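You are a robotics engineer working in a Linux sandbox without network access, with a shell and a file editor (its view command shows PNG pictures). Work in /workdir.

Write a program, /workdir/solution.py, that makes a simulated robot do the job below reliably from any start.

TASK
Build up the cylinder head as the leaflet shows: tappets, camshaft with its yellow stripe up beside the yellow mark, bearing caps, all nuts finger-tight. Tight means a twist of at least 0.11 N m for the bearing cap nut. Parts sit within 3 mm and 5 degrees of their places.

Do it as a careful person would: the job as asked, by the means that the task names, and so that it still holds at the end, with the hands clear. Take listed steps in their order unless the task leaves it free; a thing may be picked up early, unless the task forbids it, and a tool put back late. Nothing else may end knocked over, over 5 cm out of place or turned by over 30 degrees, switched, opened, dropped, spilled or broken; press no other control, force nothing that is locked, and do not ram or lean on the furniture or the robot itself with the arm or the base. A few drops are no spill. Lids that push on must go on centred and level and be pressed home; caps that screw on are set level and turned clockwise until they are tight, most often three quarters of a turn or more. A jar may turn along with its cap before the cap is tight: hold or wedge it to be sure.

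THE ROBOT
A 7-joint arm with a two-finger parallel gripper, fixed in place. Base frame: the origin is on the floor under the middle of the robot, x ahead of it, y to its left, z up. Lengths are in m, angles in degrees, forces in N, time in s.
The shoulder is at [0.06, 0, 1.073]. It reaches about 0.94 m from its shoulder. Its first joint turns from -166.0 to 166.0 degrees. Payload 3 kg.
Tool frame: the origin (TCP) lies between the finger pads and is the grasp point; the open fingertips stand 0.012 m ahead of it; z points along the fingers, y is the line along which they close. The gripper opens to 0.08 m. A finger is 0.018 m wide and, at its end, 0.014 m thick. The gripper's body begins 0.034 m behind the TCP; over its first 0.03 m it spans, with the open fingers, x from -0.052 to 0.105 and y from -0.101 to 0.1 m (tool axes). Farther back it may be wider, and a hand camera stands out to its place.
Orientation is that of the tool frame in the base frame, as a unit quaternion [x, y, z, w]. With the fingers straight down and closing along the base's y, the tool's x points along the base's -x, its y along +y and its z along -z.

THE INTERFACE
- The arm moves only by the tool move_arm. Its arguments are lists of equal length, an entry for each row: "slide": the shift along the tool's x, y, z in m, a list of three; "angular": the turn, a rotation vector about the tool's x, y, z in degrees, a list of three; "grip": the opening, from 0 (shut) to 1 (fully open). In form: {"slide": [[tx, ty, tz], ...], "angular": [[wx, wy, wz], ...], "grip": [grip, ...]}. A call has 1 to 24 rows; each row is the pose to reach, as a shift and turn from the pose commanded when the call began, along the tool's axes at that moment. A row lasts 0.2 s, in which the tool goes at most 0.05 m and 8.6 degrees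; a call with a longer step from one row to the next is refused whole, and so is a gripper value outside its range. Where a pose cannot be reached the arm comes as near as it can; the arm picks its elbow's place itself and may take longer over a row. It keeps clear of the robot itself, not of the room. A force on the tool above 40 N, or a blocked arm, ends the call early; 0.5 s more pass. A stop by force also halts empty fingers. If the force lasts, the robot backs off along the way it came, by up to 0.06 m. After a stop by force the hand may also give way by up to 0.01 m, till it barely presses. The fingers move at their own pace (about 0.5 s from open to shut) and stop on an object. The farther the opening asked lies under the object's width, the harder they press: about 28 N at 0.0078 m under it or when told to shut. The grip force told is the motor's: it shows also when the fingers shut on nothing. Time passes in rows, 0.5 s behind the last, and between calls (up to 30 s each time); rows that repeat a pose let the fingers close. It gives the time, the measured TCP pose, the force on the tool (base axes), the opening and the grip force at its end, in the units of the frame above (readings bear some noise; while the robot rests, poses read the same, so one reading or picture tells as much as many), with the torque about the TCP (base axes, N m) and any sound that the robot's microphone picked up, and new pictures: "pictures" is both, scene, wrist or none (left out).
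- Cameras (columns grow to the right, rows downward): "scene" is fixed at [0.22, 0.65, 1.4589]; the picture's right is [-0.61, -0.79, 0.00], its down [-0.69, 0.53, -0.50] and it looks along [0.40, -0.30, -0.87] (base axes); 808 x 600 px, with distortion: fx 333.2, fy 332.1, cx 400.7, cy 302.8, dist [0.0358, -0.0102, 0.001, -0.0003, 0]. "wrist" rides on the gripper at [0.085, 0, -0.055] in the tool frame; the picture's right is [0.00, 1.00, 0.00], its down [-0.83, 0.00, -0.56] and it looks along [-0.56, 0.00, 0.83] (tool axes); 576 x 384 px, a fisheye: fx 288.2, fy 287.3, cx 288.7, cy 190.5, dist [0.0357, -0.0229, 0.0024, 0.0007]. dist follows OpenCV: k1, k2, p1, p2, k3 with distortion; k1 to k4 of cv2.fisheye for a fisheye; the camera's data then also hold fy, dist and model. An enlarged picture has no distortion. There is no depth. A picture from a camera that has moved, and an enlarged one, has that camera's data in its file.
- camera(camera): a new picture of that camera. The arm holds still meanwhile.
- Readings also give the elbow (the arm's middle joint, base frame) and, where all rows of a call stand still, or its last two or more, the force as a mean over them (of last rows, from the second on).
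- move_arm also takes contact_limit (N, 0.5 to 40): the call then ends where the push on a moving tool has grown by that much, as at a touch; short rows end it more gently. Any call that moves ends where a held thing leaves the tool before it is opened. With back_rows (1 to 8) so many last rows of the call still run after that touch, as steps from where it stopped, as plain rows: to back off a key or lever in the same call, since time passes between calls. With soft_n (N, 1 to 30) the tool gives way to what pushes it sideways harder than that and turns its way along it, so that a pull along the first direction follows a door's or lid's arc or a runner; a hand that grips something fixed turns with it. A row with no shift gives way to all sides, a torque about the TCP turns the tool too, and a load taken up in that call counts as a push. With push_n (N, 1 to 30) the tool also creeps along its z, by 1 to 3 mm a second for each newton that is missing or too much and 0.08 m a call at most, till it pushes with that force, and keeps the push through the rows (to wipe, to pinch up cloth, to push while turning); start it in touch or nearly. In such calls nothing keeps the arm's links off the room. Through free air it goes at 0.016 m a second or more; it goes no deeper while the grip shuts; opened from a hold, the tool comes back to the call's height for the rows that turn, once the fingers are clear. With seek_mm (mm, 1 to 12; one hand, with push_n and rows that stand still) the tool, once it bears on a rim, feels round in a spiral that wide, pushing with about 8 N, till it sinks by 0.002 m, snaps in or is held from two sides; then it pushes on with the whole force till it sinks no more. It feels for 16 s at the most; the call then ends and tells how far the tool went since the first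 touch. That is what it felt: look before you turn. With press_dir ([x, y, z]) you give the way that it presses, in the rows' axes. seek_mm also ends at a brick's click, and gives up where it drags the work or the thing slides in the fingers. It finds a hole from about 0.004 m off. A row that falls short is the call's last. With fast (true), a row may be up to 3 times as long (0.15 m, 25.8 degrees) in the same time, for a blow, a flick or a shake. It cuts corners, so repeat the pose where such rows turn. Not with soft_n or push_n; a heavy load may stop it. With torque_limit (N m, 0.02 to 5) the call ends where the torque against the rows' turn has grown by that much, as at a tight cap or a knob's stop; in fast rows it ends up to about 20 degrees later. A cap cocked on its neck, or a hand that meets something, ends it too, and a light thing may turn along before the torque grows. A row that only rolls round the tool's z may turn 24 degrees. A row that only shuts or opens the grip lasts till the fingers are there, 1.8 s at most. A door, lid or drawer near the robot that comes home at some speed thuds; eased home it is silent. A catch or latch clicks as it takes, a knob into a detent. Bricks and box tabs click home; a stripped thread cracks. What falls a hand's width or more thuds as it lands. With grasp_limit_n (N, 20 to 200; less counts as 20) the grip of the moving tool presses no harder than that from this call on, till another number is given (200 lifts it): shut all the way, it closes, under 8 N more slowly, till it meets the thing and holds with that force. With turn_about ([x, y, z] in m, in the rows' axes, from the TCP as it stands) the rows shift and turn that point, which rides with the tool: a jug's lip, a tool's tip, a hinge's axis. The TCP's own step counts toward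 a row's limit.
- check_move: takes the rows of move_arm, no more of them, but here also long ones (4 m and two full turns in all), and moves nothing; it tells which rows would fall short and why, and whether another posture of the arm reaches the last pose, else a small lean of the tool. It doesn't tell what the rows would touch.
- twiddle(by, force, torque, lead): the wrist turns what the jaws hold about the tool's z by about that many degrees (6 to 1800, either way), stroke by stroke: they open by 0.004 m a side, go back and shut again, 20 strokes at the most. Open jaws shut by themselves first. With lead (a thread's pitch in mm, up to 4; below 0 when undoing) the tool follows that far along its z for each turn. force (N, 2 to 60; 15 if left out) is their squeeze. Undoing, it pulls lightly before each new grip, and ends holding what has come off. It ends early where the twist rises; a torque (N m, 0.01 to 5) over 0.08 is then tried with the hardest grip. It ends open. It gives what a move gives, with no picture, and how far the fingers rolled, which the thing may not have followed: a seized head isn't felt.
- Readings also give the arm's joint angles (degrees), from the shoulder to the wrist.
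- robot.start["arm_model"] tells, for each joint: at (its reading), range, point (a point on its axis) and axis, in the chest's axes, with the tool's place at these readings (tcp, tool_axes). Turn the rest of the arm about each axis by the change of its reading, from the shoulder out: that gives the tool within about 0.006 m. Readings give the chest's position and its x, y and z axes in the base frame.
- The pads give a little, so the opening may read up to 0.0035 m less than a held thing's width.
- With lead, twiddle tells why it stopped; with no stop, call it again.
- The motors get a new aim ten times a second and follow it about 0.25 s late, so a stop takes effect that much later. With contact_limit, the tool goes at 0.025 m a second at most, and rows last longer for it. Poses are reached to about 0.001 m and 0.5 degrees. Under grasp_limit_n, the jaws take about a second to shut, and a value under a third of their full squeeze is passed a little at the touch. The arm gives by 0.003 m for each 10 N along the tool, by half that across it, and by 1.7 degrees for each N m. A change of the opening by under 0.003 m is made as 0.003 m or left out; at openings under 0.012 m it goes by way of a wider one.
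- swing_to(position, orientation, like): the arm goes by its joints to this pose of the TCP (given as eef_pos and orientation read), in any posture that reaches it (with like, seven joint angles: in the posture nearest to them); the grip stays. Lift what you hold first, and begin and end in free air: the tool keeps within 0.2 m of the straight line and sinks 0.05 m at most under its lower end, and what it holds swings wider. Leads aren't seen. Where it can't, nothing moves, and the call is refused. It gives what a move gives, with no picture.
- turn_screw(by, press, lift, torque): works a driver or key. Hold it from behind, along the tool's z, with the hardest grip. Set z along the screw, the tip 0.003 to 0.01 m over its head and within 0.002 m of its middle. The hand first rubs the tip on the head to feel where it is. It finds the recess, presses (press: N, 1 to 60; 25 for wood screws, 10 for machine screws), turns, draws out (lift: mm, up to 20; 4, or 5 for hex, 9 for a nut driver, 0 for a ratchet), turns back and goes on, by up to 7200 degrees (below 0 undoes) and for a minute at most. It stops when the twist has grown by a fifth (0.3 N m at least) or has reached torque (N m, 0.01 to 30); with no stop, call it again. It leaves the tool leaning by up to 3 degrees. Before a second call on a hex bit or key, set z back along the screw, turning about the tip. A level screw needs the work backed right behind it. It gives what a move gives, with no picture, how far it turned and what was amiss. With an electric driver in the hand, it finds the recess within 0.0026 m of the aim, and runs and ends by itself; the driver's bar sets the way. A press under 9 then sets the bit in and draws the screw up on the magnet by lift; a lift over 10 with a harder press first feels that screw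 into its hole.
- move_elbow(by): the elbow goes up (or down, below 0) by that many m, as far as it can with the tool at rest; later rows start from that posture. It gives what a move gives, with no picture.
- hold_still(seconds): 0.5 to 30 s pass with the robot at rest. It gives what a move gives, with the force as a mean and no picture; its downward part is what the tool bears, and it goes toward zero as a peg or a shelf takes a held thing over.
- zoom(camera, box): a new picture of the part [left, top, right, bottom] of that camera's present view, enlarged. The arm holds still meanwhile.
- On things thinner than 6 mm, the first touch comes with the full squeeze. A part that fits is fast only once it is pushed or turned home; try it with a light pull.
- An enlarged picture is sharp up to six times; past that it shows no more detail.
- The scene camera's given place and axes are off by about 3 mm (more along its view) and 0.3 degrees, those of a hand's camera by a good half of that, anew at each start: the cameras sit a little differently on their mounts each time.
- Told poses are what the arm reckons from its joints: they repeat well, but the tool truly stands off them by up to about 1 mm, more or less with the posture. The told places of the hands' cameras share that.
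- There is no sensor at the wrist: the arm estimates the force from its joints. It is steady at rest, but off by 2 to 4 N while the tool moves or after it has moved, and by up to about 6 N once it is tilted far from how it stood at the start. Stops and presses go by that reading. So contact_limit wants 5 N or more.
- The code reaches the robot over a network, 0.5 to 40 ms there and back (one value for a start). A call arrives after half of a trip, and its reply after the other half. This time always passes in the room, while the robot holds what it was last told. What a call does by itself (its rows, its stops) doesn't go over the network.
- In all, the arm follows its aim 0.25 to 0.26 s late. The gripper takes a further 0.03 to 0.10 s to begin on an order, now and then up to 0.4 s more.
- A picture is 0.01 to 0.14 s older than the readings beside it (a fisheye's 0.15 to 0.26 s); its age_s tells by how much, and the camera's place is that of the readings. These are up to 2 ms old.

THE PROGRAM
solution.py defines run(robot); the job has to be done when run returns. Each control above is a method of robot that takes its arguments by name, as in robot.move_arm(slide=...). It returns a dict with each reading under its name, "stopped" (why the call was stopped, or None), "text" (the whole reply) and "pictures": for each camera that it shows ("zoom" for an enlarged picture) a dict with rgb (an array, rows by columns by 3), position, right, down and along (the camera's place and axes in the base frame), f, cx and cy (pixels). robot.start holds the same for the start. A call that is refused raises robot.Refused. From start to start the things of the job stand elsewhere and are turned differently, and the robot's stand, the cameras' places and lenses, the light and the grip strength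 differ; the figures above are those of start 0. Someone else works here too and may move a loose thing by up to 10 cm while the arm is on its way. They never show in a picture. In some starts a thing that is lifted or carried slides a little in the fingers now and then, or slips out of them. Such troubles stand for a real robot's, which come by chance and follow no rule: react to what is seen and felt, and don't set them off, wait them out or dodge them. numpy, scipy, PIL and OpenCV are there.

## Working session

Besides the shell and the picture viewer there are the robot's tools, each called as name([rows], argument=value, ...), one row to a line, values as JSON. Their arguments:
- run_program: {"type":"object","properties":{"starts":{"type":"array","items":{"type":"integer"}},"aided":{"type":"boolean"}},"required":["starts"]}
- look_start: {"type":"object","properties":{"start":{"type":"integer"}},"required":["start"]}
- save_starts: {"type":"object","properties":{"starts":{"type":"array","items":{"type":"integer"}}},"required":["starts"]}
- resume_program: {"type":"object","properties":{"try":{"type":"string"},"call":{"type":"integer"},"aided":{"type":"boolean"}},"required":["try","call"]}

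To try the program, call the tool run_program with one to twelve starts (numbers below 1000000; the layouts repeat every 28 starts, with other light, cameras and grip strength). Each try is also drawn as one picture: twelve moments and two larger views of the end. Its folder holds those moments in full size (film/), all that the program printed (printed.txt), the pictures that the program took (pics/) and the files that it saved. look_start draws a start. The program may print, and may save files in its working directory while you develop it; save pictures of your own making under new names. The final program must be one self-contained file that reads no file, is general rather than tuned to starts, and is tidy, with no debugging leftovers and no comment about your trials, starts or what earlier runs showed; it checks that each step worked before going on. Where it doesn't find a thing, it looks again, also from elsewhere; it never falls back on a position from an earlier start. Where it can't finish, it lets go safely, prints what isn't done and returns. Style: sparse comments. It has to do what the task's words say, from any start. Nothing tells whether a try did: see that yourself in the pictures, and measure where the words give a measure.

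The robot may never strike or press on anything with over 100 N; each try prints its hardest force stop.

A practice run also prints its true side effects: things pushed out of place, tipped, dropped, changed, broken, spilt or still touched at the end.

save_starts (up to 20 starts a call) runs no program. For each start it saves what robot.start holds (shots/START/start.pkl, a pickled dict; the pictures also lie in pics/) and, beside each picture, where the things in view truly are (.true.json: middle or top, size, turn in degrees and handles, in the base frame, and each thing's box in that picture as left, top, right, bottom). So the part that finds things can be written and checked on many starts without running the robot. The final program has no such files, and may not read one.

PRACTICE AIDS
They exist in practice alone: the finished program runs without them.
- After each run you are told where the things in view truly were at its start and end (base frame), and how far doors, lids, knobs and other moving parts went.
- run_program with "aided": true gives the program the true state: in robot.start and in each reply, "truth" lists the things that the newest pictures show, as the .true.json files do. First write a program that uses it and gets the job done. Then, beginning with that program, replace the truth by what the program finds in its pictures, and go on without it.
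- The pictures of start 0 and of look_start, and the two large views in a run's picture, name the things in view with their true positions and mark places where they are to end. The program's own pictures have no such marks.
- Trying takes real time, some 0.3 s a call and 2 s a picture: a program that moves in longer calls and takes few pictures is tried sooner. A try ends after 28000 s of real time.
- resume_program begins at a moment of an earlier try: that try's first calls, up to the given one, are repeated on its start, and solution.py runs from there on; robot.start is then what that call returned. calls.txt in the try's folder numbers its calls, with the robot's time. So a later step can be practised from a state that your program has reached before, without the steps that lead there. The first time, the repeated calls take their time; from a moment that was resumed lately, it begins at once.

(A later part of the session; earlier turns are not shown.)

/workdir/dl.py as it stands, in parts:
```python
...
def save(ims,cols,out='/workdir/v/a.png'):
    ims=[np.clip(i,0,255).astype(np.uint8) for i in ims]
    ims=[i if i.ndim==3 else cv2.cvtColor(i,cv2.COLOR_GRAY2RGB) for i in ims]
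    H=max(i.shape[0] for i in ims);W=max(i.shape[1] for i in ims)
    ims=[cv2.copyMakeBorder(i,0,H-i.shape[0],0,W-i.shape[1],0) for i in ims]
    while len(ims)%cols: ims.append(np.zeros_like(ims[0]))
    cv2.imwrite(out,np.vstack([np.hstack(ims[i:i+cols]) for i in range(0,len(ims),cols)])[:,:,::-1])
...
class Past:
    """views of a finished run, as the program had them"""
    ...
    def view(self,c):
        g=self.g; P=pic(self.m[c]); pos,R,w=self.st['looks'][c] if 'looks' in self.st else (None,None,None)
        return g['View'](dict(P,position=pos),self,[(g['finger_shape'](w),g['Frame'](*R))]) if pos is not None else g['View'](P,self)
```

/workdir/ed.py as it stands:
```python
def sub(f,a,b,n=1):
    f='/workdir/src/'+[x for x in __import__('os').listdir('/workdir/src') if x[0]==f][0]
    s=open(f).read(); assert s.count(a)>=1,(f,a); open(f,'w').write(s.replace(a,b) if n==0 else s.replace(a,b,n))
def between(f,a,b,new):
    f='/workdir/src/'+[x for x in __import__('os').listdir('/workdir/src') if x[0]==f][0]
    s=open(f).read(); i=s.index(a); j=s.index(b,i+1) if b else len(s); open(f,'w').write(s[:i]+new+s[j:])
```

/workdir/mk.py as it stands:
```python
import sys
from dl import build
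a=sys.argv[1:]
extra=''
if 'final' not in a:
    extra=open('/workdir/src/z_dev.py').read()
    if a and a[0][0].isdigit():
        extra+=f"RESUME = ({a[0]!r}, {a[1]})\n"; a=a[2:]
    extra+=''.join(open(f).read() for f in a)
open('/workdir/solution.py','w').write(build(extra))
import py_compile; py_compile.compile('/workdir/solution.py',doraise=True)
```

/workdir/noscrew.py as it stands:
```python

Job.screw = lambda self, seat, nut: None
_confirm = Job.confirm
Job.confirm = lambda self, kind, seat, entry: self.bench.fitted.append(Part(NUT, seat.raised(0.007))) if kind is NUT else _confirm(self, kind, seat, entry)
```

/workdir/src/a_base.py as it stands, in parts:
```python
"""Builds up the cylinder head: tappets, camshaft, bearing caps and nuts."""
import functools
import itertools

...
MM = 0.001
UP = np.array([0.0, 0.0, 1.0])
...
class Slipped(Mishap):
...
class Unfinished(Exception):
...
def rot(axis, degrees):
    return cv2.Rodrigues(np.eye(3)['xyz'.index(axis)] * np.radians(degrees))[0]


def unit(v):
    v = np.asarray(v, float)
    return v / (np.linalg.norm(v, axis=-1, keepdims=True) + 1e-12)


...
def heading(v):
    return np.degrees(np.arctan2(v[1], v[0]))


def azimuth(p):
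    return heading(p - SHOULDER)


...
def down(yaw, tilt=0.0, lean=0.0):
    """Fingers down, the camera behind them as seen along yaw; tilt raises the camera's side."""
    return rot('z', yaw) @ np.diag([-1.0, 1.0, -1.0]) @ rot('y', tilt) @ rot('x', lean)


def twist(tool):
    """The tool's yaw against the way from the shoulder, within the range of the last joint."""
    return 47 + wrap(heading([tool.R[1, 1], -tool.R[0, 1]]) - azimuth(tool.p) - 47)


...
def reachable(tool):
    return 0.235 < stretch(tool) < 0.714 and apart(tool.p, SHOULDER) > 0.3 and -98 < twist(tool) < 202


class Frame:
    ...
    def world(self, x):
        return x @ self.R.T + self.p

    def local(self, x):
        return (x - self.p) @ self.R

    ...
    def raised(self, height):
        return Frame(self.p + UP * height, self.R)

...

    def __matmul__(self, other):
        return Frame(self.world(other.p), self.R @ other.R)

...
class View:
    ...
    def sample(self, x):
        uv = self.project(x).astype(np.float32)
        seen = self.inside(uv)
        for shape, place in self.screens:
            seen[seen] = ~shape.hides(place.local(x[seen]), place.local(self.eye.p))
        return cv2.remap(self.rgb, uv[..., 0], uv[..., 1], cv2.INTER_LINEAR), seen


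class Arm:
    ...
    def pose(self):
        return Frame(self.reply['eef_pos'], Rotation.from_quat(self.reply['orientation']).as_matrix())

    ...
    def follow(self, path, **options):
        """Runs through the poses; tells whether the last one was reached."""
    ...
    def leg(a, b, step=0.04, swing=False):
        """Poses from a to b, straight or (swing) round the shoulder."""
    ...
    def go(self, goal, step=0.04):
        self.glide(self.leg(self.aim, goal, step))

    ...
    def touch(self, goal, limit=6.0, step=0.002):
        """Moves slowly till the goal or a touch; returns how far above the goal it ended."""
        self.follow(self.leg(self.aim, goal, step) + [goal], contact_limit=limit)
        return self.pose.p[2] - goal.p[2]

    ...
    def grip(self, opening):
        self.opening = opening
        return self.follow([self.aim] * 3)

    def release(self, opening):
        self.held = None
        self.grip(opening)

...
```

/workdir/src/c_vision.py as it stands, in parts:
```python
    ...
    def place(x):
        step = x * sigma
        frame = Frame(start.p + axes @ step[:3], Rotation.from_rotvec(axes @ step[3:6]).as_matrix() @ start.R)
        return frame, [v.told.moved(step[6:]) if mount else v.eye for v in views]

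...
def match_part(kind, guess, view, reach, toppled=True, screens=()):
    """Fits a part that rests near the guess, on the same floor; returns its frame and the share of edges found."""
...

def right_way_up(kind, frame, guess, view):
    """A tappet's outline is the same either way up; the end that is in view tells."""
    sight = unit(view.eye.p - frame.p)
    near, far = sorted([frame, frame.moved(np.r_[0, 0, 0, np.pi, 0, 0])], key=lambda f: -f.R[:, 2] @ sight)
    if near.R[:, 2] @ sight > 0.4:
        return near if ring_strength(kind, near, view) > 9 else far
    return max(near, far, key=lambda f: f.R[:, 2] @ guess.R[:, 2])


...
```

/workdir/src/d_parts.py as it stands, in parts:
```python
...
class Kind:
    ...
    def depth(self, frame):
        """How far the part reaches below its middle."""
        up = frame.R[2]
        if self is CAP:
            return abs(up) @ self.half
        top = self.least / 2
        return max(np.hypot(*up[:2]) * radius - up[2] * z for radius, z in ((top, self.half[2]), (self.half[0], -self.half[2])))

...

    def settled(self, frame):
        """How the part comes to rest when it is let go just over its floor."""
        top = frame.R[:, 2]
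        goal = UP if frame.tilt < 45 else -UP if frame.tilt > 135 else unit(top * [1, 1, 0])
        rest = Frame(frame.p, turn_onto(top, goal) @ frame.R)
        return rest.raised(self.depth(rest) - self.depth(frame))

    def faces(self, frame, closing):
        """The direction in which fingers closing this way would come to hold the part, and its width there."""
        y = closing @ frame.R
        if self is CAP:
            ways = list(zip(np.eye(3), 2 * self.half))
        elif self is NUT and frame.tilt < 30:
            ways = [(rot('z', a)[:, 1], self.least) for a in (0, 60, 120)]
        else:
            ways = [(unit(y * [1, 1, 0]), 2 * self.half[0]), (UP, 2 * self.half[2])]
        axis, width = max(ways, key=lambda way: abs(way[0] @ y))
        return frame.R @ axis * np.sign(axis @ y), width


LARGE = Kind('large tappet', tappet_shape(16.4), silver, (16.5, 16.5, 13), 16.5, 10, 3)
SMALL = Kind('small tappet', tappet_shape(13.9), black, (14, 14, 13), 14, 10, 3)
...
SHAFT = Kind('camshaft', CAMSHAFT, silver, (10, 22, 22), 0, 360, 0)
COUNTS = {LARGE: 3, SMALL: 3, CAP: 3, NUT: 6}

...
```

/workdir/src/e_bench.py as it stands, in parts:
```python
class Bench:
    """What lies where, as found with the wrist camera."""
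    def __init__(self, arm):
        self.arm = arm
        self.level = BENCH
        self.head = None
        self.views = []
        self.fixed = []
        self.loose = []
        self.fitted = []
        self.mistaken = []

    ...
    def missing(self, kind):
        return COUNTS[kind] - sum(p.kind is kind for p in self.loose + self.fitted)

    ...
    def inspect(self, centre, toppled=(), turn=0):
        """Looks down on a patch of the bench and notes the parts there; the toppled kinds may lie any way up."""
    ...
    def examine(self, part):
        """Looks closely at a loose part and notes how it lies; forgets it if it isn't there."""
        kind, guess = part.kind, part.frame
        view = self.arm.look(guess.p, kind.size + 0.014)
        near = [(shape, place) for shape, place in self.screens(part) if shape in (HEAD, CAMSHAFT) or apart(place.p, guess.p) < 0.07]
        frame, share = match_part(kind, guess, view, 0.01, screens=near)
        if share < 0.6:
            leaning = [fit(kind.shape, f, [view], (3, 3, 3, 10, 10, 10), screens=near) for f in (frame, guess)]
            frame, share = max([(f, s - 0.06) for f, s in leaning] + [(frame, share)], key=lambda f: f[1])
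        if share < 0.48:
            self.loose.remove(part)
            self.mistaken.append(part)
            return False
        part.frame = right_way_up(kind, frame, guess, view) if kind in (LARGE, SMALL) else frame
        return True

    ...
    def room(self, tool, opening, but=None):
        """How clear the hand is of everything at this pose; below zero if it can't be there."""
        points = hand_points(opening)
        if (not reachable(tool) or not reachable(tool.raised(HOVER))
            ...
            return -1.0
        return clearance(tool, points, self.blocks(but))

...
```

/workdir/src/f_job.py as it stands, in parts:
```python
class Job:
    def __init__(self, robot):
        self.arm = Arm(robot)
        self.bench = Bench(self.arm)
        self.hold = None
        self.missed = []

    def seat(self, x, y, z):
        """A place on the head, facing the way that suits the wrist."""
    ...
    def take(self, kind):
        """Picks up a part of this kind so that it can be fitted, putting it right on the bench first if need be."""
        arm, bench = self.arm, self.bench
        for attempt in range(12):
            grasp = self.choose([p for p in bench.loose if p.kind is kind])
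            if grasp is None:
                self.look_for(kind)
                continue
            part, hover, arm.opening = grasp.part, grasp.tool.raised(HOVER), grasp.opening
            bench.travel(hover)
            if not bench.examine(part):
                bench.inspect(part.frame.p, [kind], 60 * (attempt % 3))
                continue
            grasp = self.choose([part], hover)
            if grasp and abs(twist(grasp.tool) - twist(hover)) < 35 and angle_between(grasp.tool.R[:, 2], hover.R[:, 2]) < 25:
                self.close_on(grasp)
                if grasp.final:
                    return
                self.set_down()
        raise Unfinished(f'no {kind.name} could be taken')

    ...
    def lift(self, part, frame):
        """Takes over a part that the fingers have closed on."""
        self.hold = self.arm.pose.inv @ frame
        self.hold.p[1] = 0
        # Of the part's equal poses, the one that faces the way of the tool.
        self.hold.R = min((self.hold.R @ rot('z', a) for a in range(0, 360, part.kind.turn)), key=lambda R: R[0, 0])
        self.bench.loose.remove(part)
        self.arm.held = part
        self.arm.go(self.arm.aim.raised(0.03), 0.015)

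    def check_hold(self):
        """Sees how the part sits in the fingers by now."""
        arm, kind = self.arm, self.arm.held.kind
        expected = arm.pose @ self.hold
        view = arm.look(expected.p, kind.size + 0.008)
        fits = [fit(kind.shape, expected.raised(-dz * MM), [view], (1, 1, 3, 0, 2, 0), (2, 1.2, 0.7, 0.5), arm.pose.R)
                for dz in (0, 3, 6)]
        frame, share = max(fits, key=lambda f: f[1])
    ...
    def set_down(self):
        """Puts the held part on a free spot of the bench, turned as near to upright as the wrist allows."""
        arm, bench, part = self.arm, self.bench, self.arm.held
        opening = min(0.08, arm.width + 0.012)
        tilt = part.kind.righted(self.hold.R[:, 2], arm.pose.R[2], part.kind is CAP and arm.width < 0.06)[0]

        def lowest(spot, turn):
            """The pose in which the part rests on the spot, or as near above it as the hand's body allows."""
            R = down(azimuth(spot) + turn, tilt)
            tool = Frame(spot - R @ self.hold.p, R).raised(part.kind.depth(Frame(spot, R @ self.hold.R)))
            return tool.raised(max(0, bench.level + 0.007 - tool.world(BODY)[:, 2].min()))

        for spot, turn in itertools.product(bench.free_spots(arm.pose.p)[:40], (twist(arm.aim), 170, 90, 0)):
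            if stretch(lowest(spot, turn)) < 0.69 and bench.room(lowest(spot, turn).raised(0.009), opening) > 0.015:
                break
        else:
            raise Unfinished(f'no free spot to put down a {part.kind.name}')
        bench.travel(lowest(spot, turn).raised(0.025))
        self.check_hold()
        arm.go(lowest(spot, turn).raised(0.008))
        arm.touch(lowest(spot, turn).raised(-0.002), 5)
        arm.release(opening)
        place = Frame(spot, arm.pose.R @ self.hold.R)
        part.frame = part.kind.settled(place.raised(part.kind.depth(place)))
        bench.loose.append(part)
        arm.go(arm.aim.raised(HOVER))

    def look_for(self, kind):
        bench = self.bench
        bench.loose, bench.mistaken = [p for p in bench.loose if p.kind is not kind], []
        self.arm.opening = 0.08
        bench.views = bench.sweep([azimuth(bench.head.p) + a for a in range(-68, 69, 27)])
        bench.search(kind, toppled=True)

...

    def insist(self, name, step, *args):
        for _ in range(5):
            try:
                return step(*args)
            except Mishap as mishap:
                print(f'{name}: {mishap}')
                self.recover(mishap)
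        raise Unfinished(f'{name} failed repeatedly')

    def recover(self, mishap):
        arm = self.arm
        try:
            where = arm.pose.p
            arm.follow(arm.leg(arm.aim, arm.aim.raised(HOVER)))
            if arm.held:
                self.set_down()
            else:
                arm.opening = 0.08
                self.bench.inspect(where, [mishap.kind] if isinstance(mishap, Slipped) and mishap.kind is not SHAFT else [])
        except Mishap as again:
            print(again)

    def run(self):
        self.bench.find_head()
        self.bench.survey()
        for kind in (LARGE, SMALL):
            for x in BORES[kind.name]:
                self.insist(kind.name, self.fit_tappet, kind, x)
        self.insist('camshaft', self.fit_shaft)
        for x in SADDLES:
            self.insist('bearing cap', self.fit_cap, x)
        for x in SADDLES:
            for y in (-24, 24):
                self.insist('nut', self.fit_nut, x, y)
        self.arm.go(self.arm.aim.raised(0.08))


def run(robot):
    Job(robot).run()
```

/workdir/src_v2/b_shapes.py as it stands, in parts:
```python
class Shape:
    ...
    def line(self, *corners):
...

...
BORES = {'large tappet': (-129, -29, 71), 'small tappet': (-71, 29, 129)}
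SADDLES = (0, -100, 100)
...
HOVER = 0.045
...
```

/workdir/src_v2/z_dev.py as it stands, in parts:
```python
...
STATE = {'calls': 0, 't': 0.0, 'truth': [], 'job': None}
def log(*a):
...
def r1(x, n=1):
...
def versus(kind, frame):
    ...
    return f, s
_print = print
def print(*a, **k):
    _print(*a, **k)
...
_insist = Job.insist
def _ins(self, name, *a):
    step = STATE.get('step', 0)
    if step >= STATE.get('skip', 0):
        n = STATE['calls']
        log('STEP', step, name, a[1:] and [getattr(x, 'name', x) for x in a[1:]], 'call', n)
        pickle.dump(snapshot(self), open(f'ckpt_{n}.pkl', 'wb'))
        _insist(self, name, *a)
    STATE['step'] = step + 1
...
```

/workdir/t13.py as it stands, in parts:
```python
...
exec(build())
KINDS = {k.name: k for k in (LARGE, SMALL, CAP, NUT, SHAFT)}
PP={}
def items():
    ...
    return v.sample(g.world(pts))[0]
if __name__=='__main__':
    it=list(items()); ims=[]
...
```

View /workdir/v/a.png

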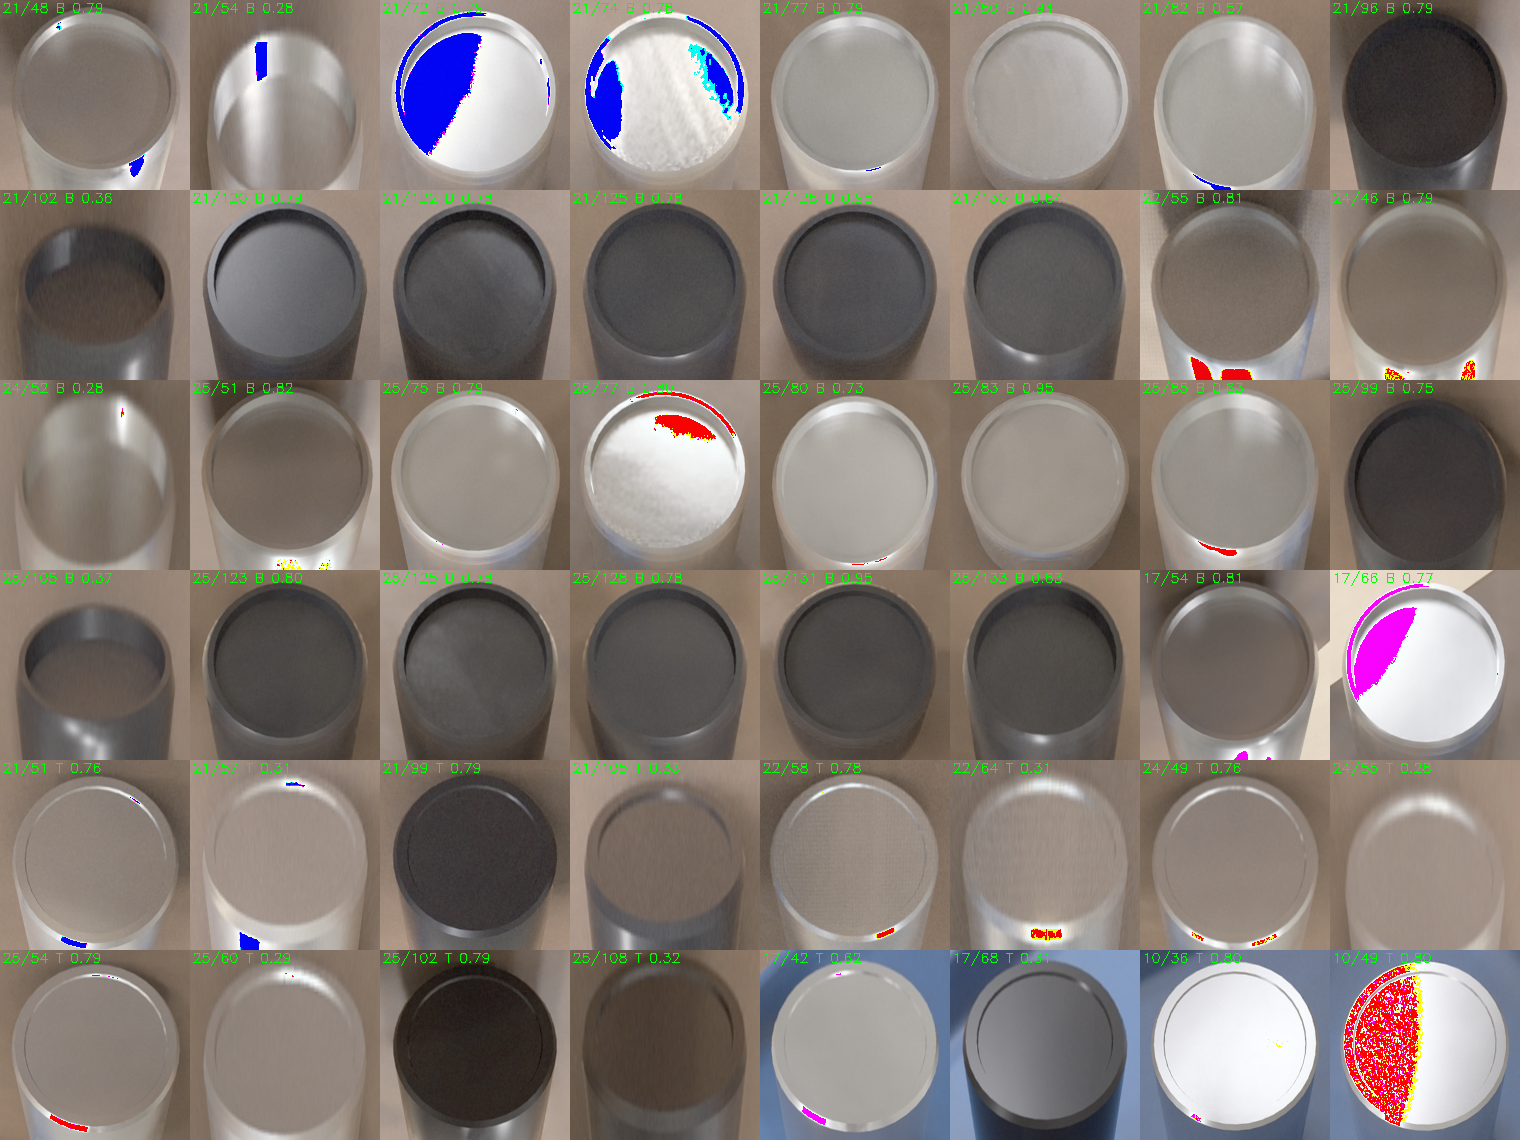

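```bash
cd /workdir && cat > t14.py <<'E'
from t13 import *
def recess(kind, frame, view, prof=False):
    eye = frame.local(view.eye.p) - UP * kind.half[2]
    depths = np.arange(-1, 7.01, 0.1) * MM
    arc = np.array([rot('z', heading(eye) + 180 + a)[:, 0] for a in np.arange(-50, 50.1, 1)]) * (kind.half[0] - 2.2 * MM)
    rgb, seen = view.sample(frame.world(arc[:, None] + UP * (kind.half[2] - depths)[:, None]))
    grey = np.log(cv2.blur(rgb.mean(2), (1, 11)) + 20)
    step = abs(gaussian_filter1d(grey, 1.5, axis=1, order=1)) * 100
    p = np.percentile(step, 70, axis=0)
    if prof: return p
    return p[28:52].max(), np.median(p[55:])
if __name__=='__main__':
    it=list(items())
    rows=[]
    for run,c,kind,top,f,v in it:
        cos=f.R[:,2]@unit(v.eye.p-f.p); p=recess(kind,f,v,True)
        rows.append((top,cos,run[-2:],c,kind.name[0],p))
    rows.sort(key=lambda r:(r[0],r[1]))
    im=np.array([np.clip(r[-1]*200,0,255) for r in rows]); im=cv2.resize(im,None,fx=8,fy=8,interpolation=cv2.INTER_NEAREST)
    im=np.hstack([np.zeros((im.shape[0],160)),im]).astype(np.uint8); im=cv2.cvtColor(im,cv2.COLOR_GRAY2RGB)
    for i,r in enumerate(rows): cv2.putText(im,f"{'T' if r[0] else 'B'} {r[1]:.2f} {r[2]}/{r[3]} {r[4]}",(2,8*i+7),0,0.3,(0,255,0),1)
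    for d in range(0,8): cv2.line(im,(160+80*(d+1)+4,0),(160+80*(d+1)+4,1000),(255,0,0),1)
    save([im],1)
E
python3 t14.py
```

```text
(no output)
```

View /workdir/v/a.png

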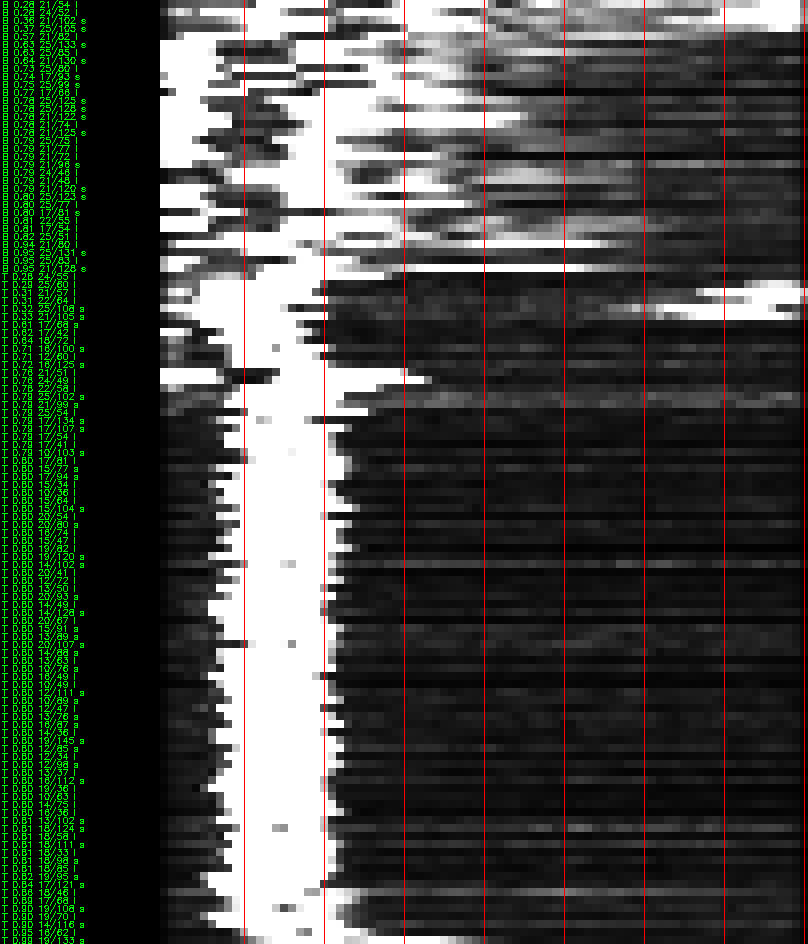

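```bash
cd /workdir && cat > t14.py <<'E'
from t13 import *
def recess(kind, frame, view, w=21, sg=2.0, lo=1.9, hi=3.3):
    eye = frame.local(view.eye.p)
    depths = np.arange(lo, hi + 3.01, 0.1) * MM
    arc = np.array([rot('z', heading(eye) + 180 + a)[:, 0] for a in np.arange(-60, 60.1, 1)]) * (kind.half[0] - 2.2 * MM)
    rgb, seen = view.sample(frame.world(arc[:, None] + UP * (kind.half[2] - depths)[:, None]))
    grey = np.log(cv2.blur(cv2.GaussianBlur(rgb.mean(2),(0,0),sg), (1, w)) + 20)
    n=round((hi-lo)/0.1)
    a=abs(grey[:,0]-grey[:,n]); b=abs(grey[:,-n-1]-grey[:,-1])
    return 100*np.percentile(a,80), 100*np.percentile(b,80)
if __name__=='__main__':
    it=list(items())
    for kw in [dict(),dict(lo=1.7,hi=3.2)]:
        rows=[(top,round(f.R[:,2]@unit(v.eye.p-f.p),2),run[-2:],c,kind.name[0],*recess(kind,f,v,**kw)) for run,c,kind,top,f,v in it]
        sc=lambda r:r[-2]/(r[-1]+0.5)
        print(kw)
        print(' B',[f"{r[1]} {r[2]}/{r[3]}{r[4]} {r[5]:.1f}/{r[6]:.1f}" for r in sorted(rows,key=sc) if not r[0]][:14])
        print(' T',[f"{r[1]} {r[2]}/{r[3]}{r[4]} {r[5]:.1f}/{r[6]:.1f}" for r in sorted(rows,key=sc,reverse=True) if r[0]][:12])
E
python3 t14.py
```

```text
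{}
 B ['0.28 24/52l 10.5/37.2', '0.95 25/83l 2.5/3.4', '0.57 21/82l 9.1/10.2', '0.36 21/102s 23.7/23.8', '0.81 17/54l 6.4/4.7', '0.79 21/96s 4.5/3.0', '0.79 25/75l 5.2/3.0', '0.95 25/131s 4.3/2.3', '0.28 21/54l 35.5/21.2', '0.79 21/77l 5.0/2.5', '0.8 17/81s 2.8/1.0', '0.63 25/85l 9.2/4.2', '0.37 25/105s 22.2/10.2', '0.8 25/123s 6.8/2.4']
 T ['0.99 19/133s 13.7/0.8', '0.76 24/49l 9.2/0.6', '0.62 17/42l 1.4/0.6', '0.8 13/76s 1.8/1.1', '0.79 21/99s 2.0/1.3', '0.84 17/121s 1.7/1.1', '0.8 13/50l 1.3/0.8', '0.8 10/36l 1.7/1.1', '0.8 20/93s 1.3/0.8', '0.8 19/82l 0.7/0.2', '0.79 17/107s 1.2/0.8', '0.8 16/112s 1.9/1.4']
{'lo': 1.7, 'hi': 3.2}
 B ['0.28 24/52l 13.2/37.5', '0.57 21/82l 8.0/12.1', '0.95 25/83l 2.8/3.6', '0.79 21/96s 4.4/3.2', '0.95 25/131s 3.8/2.7', '0.81 17/54l 7.4/5.6', '0.79 21/77l 4.9/3.2', '0.36 21/102s 30.0/21.8', '0.79 25/75l 5.4/3.5', '0.63 25/85l 8.5/5.3', '0.28 21/54l 37.2/22.7', '0.8 17/81s 3.8/1.5', '0.8 25/123s 6.7/2.9', '0.37 25/105s 23.3/10.1']
 T ['0.76 24/49l 26.4/0.5', '0.99 19/133s 16.1/0.9', '0.76 21/51l 6.6/1.0', '0.95 16/62l 2.0/0.7', '0.62 17/42l 1.6/0.7', '0.84 17/121s 2.0/1.3', '0.8 15/91s 2.7/1.9', '0.79 17/107s 1.4/0.8', '0.8 19/82l 0.8/0.3', '0.8 13/50l 1.5/0.9', '0.8 20/93s 1.4/0.8', '0.8 16/112s 2.2/1.7']
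```

```bash
cd /workdir && cat > t14.py <<'E'
from t13 import *
def recess(kind, frame, view, w=25, sg=2.0, lo=2.2, hi=3.8, q=75):
    eye = frame.local(view.eye.p)
    depths = np.arange(1, 7.01, 0.1)
    arc = np.array([rot('z', heading(eye) + 180 + a)[:, 0] for a in np.arange(-60, 60.1, 0.5)]) * (kind.half[0] - 2.2 * MM)
    rgb, seen = view.sample(frame.world(arc[:, None] + UP * (kind.half[2] - depths * MM)[:, None]))
    grey = cv2.blur(np.log(rgb.mean(2) + 20), (1, 2*w+1))
    step = gaussian_filter1d(grey, sg, axis=1, order=1) * 1000
    step -= np.median(step[:, depths > 4.5], axis=1, keepdims=True)
    p = np.percentile(abs(step), q, axis=0)
    return p[(depths > lo) & (depths < hi)].mean(), p[depths > 4.5].mean()
if __name__=='__main__':
    it=list(items())
    for d in sorted(glob.glob('runs/028_*')):
        run=d.split('/')[1]; P=PP.get(run) or Past(globals(),run); last={}
        for x in P.st['fits']:
            if x[1].endswith('tappet') and x[0] in P.m and 0.845<x[2][2]<0.87 and x[-1]>0.4: last[x[0]]=x
        for c,x in last.items(): it.append((run,c,KINDS[x[1]],True,Frame(x[2],x[3]),P.view(c)))
    print(len(it))
    for kw in [dict(),dict(lo=1.9,hi=3.3),dict(w=12,q=85)]:
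        rows=[(top,round(f.R[:,2]@unit(v.eye.p-f.p),2),run[-2:],c,kind.name[0],*recess(kind,f,v,**kw)) for run,c,kind,top,f,v in it]
        rows=[r for r in rows if 0.45<r[1]<0.86]
        sc=lambda r:r[-2]/(r[-1]+0.3)
        print(kw)
        print(' B',[f"{r[1]} {r[2]}/{r[3]}{r[4]} {r[5]:.1f}/{r[6]:.1f}={sc(r):.1f}" for r in sorted(rows,key=sc) if not r[0]][:8])
        print(' T',[f"{r[1]} {r[2]}/{r[3]}{r[4]} {r[5]:.1f}/{r[6]:.1f}={sc(r):.1f}" for r in sorted(rows,key=sc,reverse=True) if r[0]][:8])
E
python3 t14.py
```

```text
177
{}
 B ['0.79 21/96s 3.8/2.7=1.3', '0.8 17/81s 1.9/1.2=1.3', '0.57 21/82l 5.2/3.6=1.3', '0.81 22/55l 4.6/2.8=1.5', '0.81 17/54l 4.5/1.9=2.1', '0.8 25/123s 4.2/1.6=2.2', '0.79 21/77l 3.5/1.3=2.2', '0.79 25/75l 2.7/0.9=2.3']
 T ['0.76 24/49l 4.2/0.5=5.3', '0.63 10/69l 1.6/0.5=2.1', '0.63 13/69l 1.7/0.6=1.9', '0.61 17/140s 1.9/0.8=1.8', '0.63 19/88l 1.2/0.4=1.7', '0.62 17/42l 1.1/0.4=1.7', '0.6 17/87l 1.3/0.5=1.7', '0.76 21/51l 1.5/0.6=1.6']
{'lo': 1.9, 'hi': 3.3}
 B ['0.79 21/96s 3.4/2.7=1.1', '0.81 22/55l 5.2/2.8=1.7', '0.63 25/85l 3.1/1.6=1.7', '0.8 17/81s 2.7/1.2=1.8', '0.79 21/77l 3.1/1.3=2.0', '0.8 25/123s 3.9/1.6=2.1', '0.57 21/82l 8.3/3.6=2.1', '0.79 25/75l 2.6/0.9=2.2']
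 T ['0.76 24/49l 16.5/0.5=20.6', '0.76 21/51l 7.8/0.6=8.3', '0.63 19/88l 1.5/0.4=2.1', '0.63 13/69l 1.8/0.6=2.0', '0.63 10/69l 1.5/0.5=2.0', '0.61 17/47l 1.4/0.4=1.9', '0.62 17/42l 1.2/0.4=1.8', '0.61 17/140s 1.9/0.8=1.8']
{'w': 12, 'q': 85}
 B ['0.8 17/81s 2.5/2.0=1.1', '0.79 21/96s 5.8/4.6=1.2', '0.81 22/55l 5.7/3.8=1.4', '0.57 21/82l 7.2/4.2=1.6', '0.8 25/123s 5.1/2.4=1.9', '0.78 21/125s 5.9/2.7=2.0', '0.79 25/75l 3.4/1.4=2.0', '0.79 21/77l 4.4/1.8=2.1']
 T ['0.76 24/49l 6.0/0.9=4.9', '0.63 10/69l 2.1/0.8=1.9', '0.63 13/69l 2.3/1.0=1.8', '0.6 17/87l 1.9/0.8=1.8', '0.63 19/88l 1.6/0.6=1.7', '0.61 17/47l 1.7/0.7=1.7', '0.62 17/42l 1.5/0.6=1.7', '0.61 17/140s 2.5/1.2=1.7']
```

```bash
cd /workdir && cat > t14.py <<'E'
from t13 import *
def recess(kind, frame, view, lo=1.7, hi=4.2, q=80):
    eye = frame.local(view.eye.p)
    arc = np.array([rot('z', heading(eye) + 180 + a)[:, 0] for a in np.arange(-60, 60.1, 0.5)]) * (kind.half[0] - 2.2 * MM)
    rgb = view.sample(frame.world(arc[:, None] + UP * (kind.half[2] - np.arange(lo, hi, 0.1) * MM)[:, None]))[0]
    grey = cv2.blur(np.log(rgb.mean(2) + 20), (5, 21))
    return 100 * np.percentile(np.ptp(grey, axis=1), q)
if __name__=='__main__':
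    it=list(items())
    for d in sorted(glob.glob('runs/028_*')):
        run=d.split('/')[1]; P=PP.get(run) or Past(globals(),run); last={}
        for x in P.st['fits']:
            if x[1].endswith('tappet') and x[0] in P.m and 0.845<x[2][2]<0.87 and x[-1]>0.4: last[x[0]]=x
        for c,x in last.items(): it.append((run,c,KINDS[x[1]],True,Frame(x[2],x[3]),P.view(c)))
    for kw in [dict(),dict(lo=1.7,hi=3.3),dict(lo=1.4,hi=3.3),dict(lo=1.4,hi=3.3,q=60)]:
        rows=[(top,round(f.R[:,2]@unit(v.eye.p-f.p),2),run[-2:],c,kind.name[0],recess(kind,f,v,**kw)) for run,c,kind,top,f,v in it]
        rows=[r for r in rows if 0.25<r[1]<0.86]
        sc=lambda r:r[-1]
        print(kw)
        print(' B',[f"{r[1]} {r[2]}/{r[3]}{r[4]} {sc(r):.1f}" for r in sorted(rows,key=sc) if not r[0]][:6],[f"{r[1]} {r[2]}/{r[3]}{r[4]} {sc(r):.1f}" for r in sorted(rows,key=sc) if not r[0] and r[1]<.7][:5])
        print(' T',[f"{r[1]} {r[2]}/{r[3]}{r[4]} {sc(r):.1f}" for r in sorted(rows,key=sc,reverse=True) if r[0]][:8])
E
python3 t14.py
```

```text
{}
 B ['0.8 17/81s 6.0', '0.79 21/96s 7.4', '0.79 25/75l 8.0', '0.79 21/77l 9.6', '0.8 25/123s 10.3', '0.78 21/125s 10.6'] ['0.64 21/130s 11.9', '0.63 25/133s 14.9', '0.57 21/82l 16.1', '0.63 25/85l 18.0', '0.28 24/52l 19.6']
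 T ['0.76 24/49l 28.6', '0.76 21/51l 9.2', '0.62 15/110s 5.3', '0.64 13/108s 4.5', '0.63 14/109s 4.4', '0.62 15/97s 4.4', '0.79 25/102s 4.2', '0.63 20/86s 4.1']
{'lo': 1.7, 'hi': 3.3}
 B ['0.8 17/81s 4.3', '0.79 21/96s 5.0', '0.79 21/77l 5.1', '0.79 25/75l 5.2', '0.8 25/123s 6.0', '0.81 22/55l 6.1'] ['0.63 25/85l 8.6', '0.64 21/130s 9.9', '0.63 25/133s 10.1', '0.57 21/82l 10.1', '0.28 24/52l 13.1']
 T ['0.76 24/49l 28.1', '0.76 21/51l 9.0', '0.63 14/109s 3.9', '0.62 15/110s 3.6', '0.79 21/99s 3.5', '0.62 15/97s 3.3', '0.64 18/117s 3.2', '0.79 25/102s 3.2']
{'lo': 1.4, 'hi': 3.3}
 B ['0.79 21/96s 6.0', '0.79 25/75l 6.3', '0.8 25/123s 6.7', '0.79 21/77l 7.6', '0.8 17/81s 7.6', '0.79 24/46l 8.7'] ['0.63 25/85l 11.1', '0.63 25/133s 13.9', '0.64 21/130s 14.1', '0.57 21/82l 18.3', '0.37 25/105s 26.0']
 T ['0.76 21/51l 54.3', '0.76 24/49l 53.1', '0.28 24/55l 5.9', '0.62 15/97s 4.1', '0.63 14/109s 3.9', '0.63 12/117s 3.9', '0.64 14/134s 3.7', '0.79 21/99s 3.6']
{'lo': 1.4, 'hi': 3.3, 'q': 60}
 B ['0.63 25/85l 3.9', '0.79 25/75l 4.0', '0.79 21/96s 4.8', '0.79 21/77l 5.0', '0.8 25/123s 5.7', '0.8 17/81s 6.4'] ['0.63 25/85l 3.9', '0.64 21/130s 10.2', '0.57 21/82l 11.6', '0.63 25/133s 12.1', '0.37 25/105s 18.9']
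 T ['0.76 24/49l 46.6', '0.76 21/51l 23.4', '0.28 24/55l 5.1', '0.63 14/109s 3.4', '0.62 15/97s 3.2', '0.79 21/99s 3.2', '0.64 14/134s 2.9', '0.64 18/117s 2.8']
```

```bash
cd /workdir && python3 - <<'E'
from ed import *
between('c',"def right_way_up(",None,'''def shows_recess(kind, frame, view):
    """Whether the end of a tappet that faces the camera is the hollow one: its far wall breaks the smooth shading."""
    away = heading(frame.local(view.eye.p)) + 180
    arc = np.array([rot('z', away + a)[:, 0] for a in np.arange(-60, 60.1, 0.5)]) * (kind.half[0] - 2.2 * MM)
    rgb = view.sample(frame.world(arc[:, None] + UP * (kind.half[2] - np.arange(1.5, 3.6, 0.1) * MM)[:, None]))[0]
    grey = cv2.blur(np.log(rgb.mean(2) + 20), (5, 21))
    return np.percentile(np.ptp(grey, axis=1), 80) > 0.075
''')
between('d',"    def settled(","    def faces(","")
sub('a','''    def __matmul__''','''    def flipped(self):
        return Frame(self.p, self.R @ rot('x', 180))

    def __matmul__''')
sub('e',"        part.frame = right_way_up(kind, frame, guess, view) if kind in (LARGE, SMALL) else frame\n",
"        # A tappet's outline is the same either way up, so it keeps the way it was last known to lie.\n        part.frame = frame.flipped() if kind in TAPPETS and frame.R[:, 2] @ (guess.R[:, 2] + 0.3 * UP) < 0 else frame\n")
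sub('e',"match_part(kind, guess, view, 0.01, screens=near)","match_part(kind, guess, view, 0.012, screens=near)")
sub('d',"COUNTS = {","TAPPETS = (LARGE, SMALL)\nCOUNTS = {")
sub('f',"        self.missed = []\n","        self.missed = []\n        self.dropped = set()\n")
sub('f',"            if not bench.examine(part):\n","            if not bench.examine(part):\n                self.missed.append(grasp.tool)\n")
sub('f',"                if grasp.final:\n                    return\n","                if grasp.final and self.right_way_up():\n                    return\n                self.dropped |= {kind} if grasp.askew > 15 else set()\n")
sub('f','''            self.hold.p[1] = 0

    def tool_for''','''            self.hold.p[1] = 0
        return view

    def right_way_up(self):
        """Checks the top of a held tappet that may have tumbled."""
        kind = self.arm.held.kind
        if kind in TAPPETS and kind in self.dropped:
            view = self.check_hold()
            if shows_recess(kind, self.arm.pose @ self.hold, view):
                self.hold = self.hold.flipped()
                return False
        return True

    def tool_for''')
sub('f',"        part.frame = part.kind.settled(place.raised(part.kind.depth(place)))\n","        part.frame = place.raised(part.kind.depth(place))\n")
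sub('f',"    def look_for(self, kind):\n        bench = self.bench\n","    def look_for(self, kind):\n        bench = self.bench\n        self.dropped.add(kind)\n")
between('f',"    def insist(",None,'''    def insist(self, name, step, *args):
        for _ in range(6):
            try:
                return step(*args)
            except Mishap as mishap:
                print(f'{name}: {mishap}')
                with contextlib.suppress(Mishap):
                    self.recover(mishap)
        raise Unfinished(f'{name} failed repeatedly')

    def recover(self, mishap):
        """Frees the hand and takes a new look at the place of the mishap."""
        arm, where = self.arm, self.arm.pose.p
        fallen = {mishap.kind} - {SHAFT} if isinstance(mishap, Slipped) else set()
        self.dropped |= fallen
        arm.follow(arm.leg(arm.aim, arm.aim.raised(HOVER)))
        if arm.held:
            self.set_down()
        elif self.bench.bare:
            arm.opening = 0.08
            self.bench.inspect(where, fallen)

    def withdraw(self):
        """Leaves nothing in the fingers and the hand clear of the work."""
        arm = self.arm
        with contextlib.suppress(Mishap, Unfinished, arm.robot.Refused):
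            if arm.held:
                self.set_down()
        with contextlib.suppress(Mishap, arm.robot.Refused):
            if arm.held:
                arm.touch(Frame(np.r_[arm.aim.p[:2], self.bench.level], arm.aim.R), step=0.004)
            if arm.opening < arm.width + 0.004:
                arm.release(min(0.08, arm.width + 0.012))
            arm.follow(arm.leg(arm.aim, arm.aim.raised(max(0, self.bench.level + 0.25 - arm.aim.p[2]))))

    def run(self):
        steps = [('finding the head', self.bench.find_head), ('finding the parts', self.bench.survey)]
        steps += [(f'{kind.name} {i}', self.fit_tappet, kind, x) for kind in TAPPETS for i, x in enumerate(BORES[kind.name], 1)]
        steps += [('camshaft', self.fit_shaft)]
        steps += [(f'bearing cap {i}', self.fit_cap, x) for i, x in enumerate(SADDLES, 1)]
        steps += [(f'nut {i}', self.fit_nut, x, y) for i, (x, y) in enumerate(itertools.product(SADDLES, (-24, 24)), 1)]
        try:
            while steps:
                self.insist(*steps[0])
                steps.pop(0)
        except (Unfinished, self.arm.robot.Refused) as trouble:
            print(f'Stopped: {trouble}. Not done: {", ".join(step[0] for step in steps)}.')
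        self.withdraw()


def run(robot):
    Job(robot).run()
''')
sub('a',"import functools\n","import contextlib\nimport functools\n")
sub('e',"        self.head = None\n","        self.head = self.tint = self.bare = None\n")
# dev wrapper: steps count only the fitting
sub('z','''def _ins(self, name, *a):
''','''def _ins(self, name, *a):
    if name.startswith('finding'): return _insist(self, name, *a)
''')
sub('z',"_print = print\n",'''_sr = shows_recess
def shows_recess(kind, frame, view):
    away = heading(frame.local(view.eye.p)) + 180
    arc = np.array([rot('z', away + a)[:, 0] for a in np.arange(-60, 60.1, 0.5)]) * (kind.half[0] - 2.2 * MM)
    rgb = view.sample(frame.world(arc[:, None] + UP * (kind.half[2] - np.arange(1.5, 3.6, 0.1) * MM)[:, None]))[0]
    log('RECESS', kind.name, round(100 * np.percentile(np.ptp(cv2.blur(np.log(rgb.mean(2) + 20), (5, 21)), axis=1), 80), 1), versus(kind, frame))
    return _sr(kind, frame, view)
_print = print
''')
sub('z',"def run(robot):\n",'''_close = Job.close_on
def _cl(self, g):
    log('GRASP', g.part.kind.name, r1(g.part.frame.p / MM, 0), 'lies', round(g.part.frame.tilt), 'final', g.final, 'tilt', g.tilt, 'askew', round(g.askew), 'shift', g.shift, 'w', r1(g.width / MM), 'room', r1(self.bench.room(g.tool, g.opening, g.part) / MM), versus(g.part.kind, g.part.frame))
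    _close(self, g)
Job.close_on = _cl
_inspect = Bench.inspect
def _in(self, centre, toppled=(), turn=0):
    _inspect(self, centre, toppled, turn)
    log('INSPECT', r1(centre[:2], 3), [k.name for k in toppled], 'missing', [self.missing(k) for k in COUNTS])
Bench.inspect = _in
def run(robot):
''')
E
cat > drop.py <<'E'

import random
_lift = Job.lift
DROPS = {}
def _lf(self, part, frame):
    _lift(self, part, frame)
    arm, kind = self.arm, part.kind
    rng = STATE.setdefault('rng', random.Random(int(self.bench.head.p[0] * 1e5)))
    step = STATE.get('step', 0)
    if step in DROPS: return
    DROPS[step] = 1
    if rng.random() < DROP_P.get(kind.name, 0):
        h = rng.uniform(0.02, 0.13)
        goal = arm.aim.raised(h)
        if kind is not SHAFT:
            for _ in range(20):
                g = Frame(goal.p + UP * 0.02, down(azimuth(goal.p) + twist(goal), rng.uniform(-25, 60), rng.uniform(-15, 15)))
                if reachable(g) and self.bench.room(g, 0.08) > 0.01: goal = g; break
        arm.go(arm.aim.raised(h)); arm.go(goal)
        arm.held = None
        arm.grip(min(0.08, arm.width + 0.02))
        log('DROP', kind.name, round(h, 3))
        raise Slipped(kind)
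Job.lift = _lf
DROP_P = {'large tappet': 0.5, 'small tappet': 0.5, 'bearing cap': 0.5, 'nut': 0.4, 'camshaft': 0.0}
E
sed -i 's/grep -h "PRINT\\|TILTED/grep -h "PRINT/' lg.sh; cat lg.sh; python3 mk.py noscrew.py drop.py
```

```text
#!/bin/bash
# summary of a batch
for d in /workdir/runs/$1_*; do echo "== $(basename $d) $(grep -h 'fit head.*share (' $d/log.txt | awk '{print $7}' | tr -d ']' | tr '\n' ' ') seeks $(grep -c seek_mm $d/log.txt)"; grep -h "PRINT\|passed its limit\|out of reach\|blocked" $d/log.txt | grep -v Traceback | cut -c1-${2:-170} | head -${3:-8}; done
```

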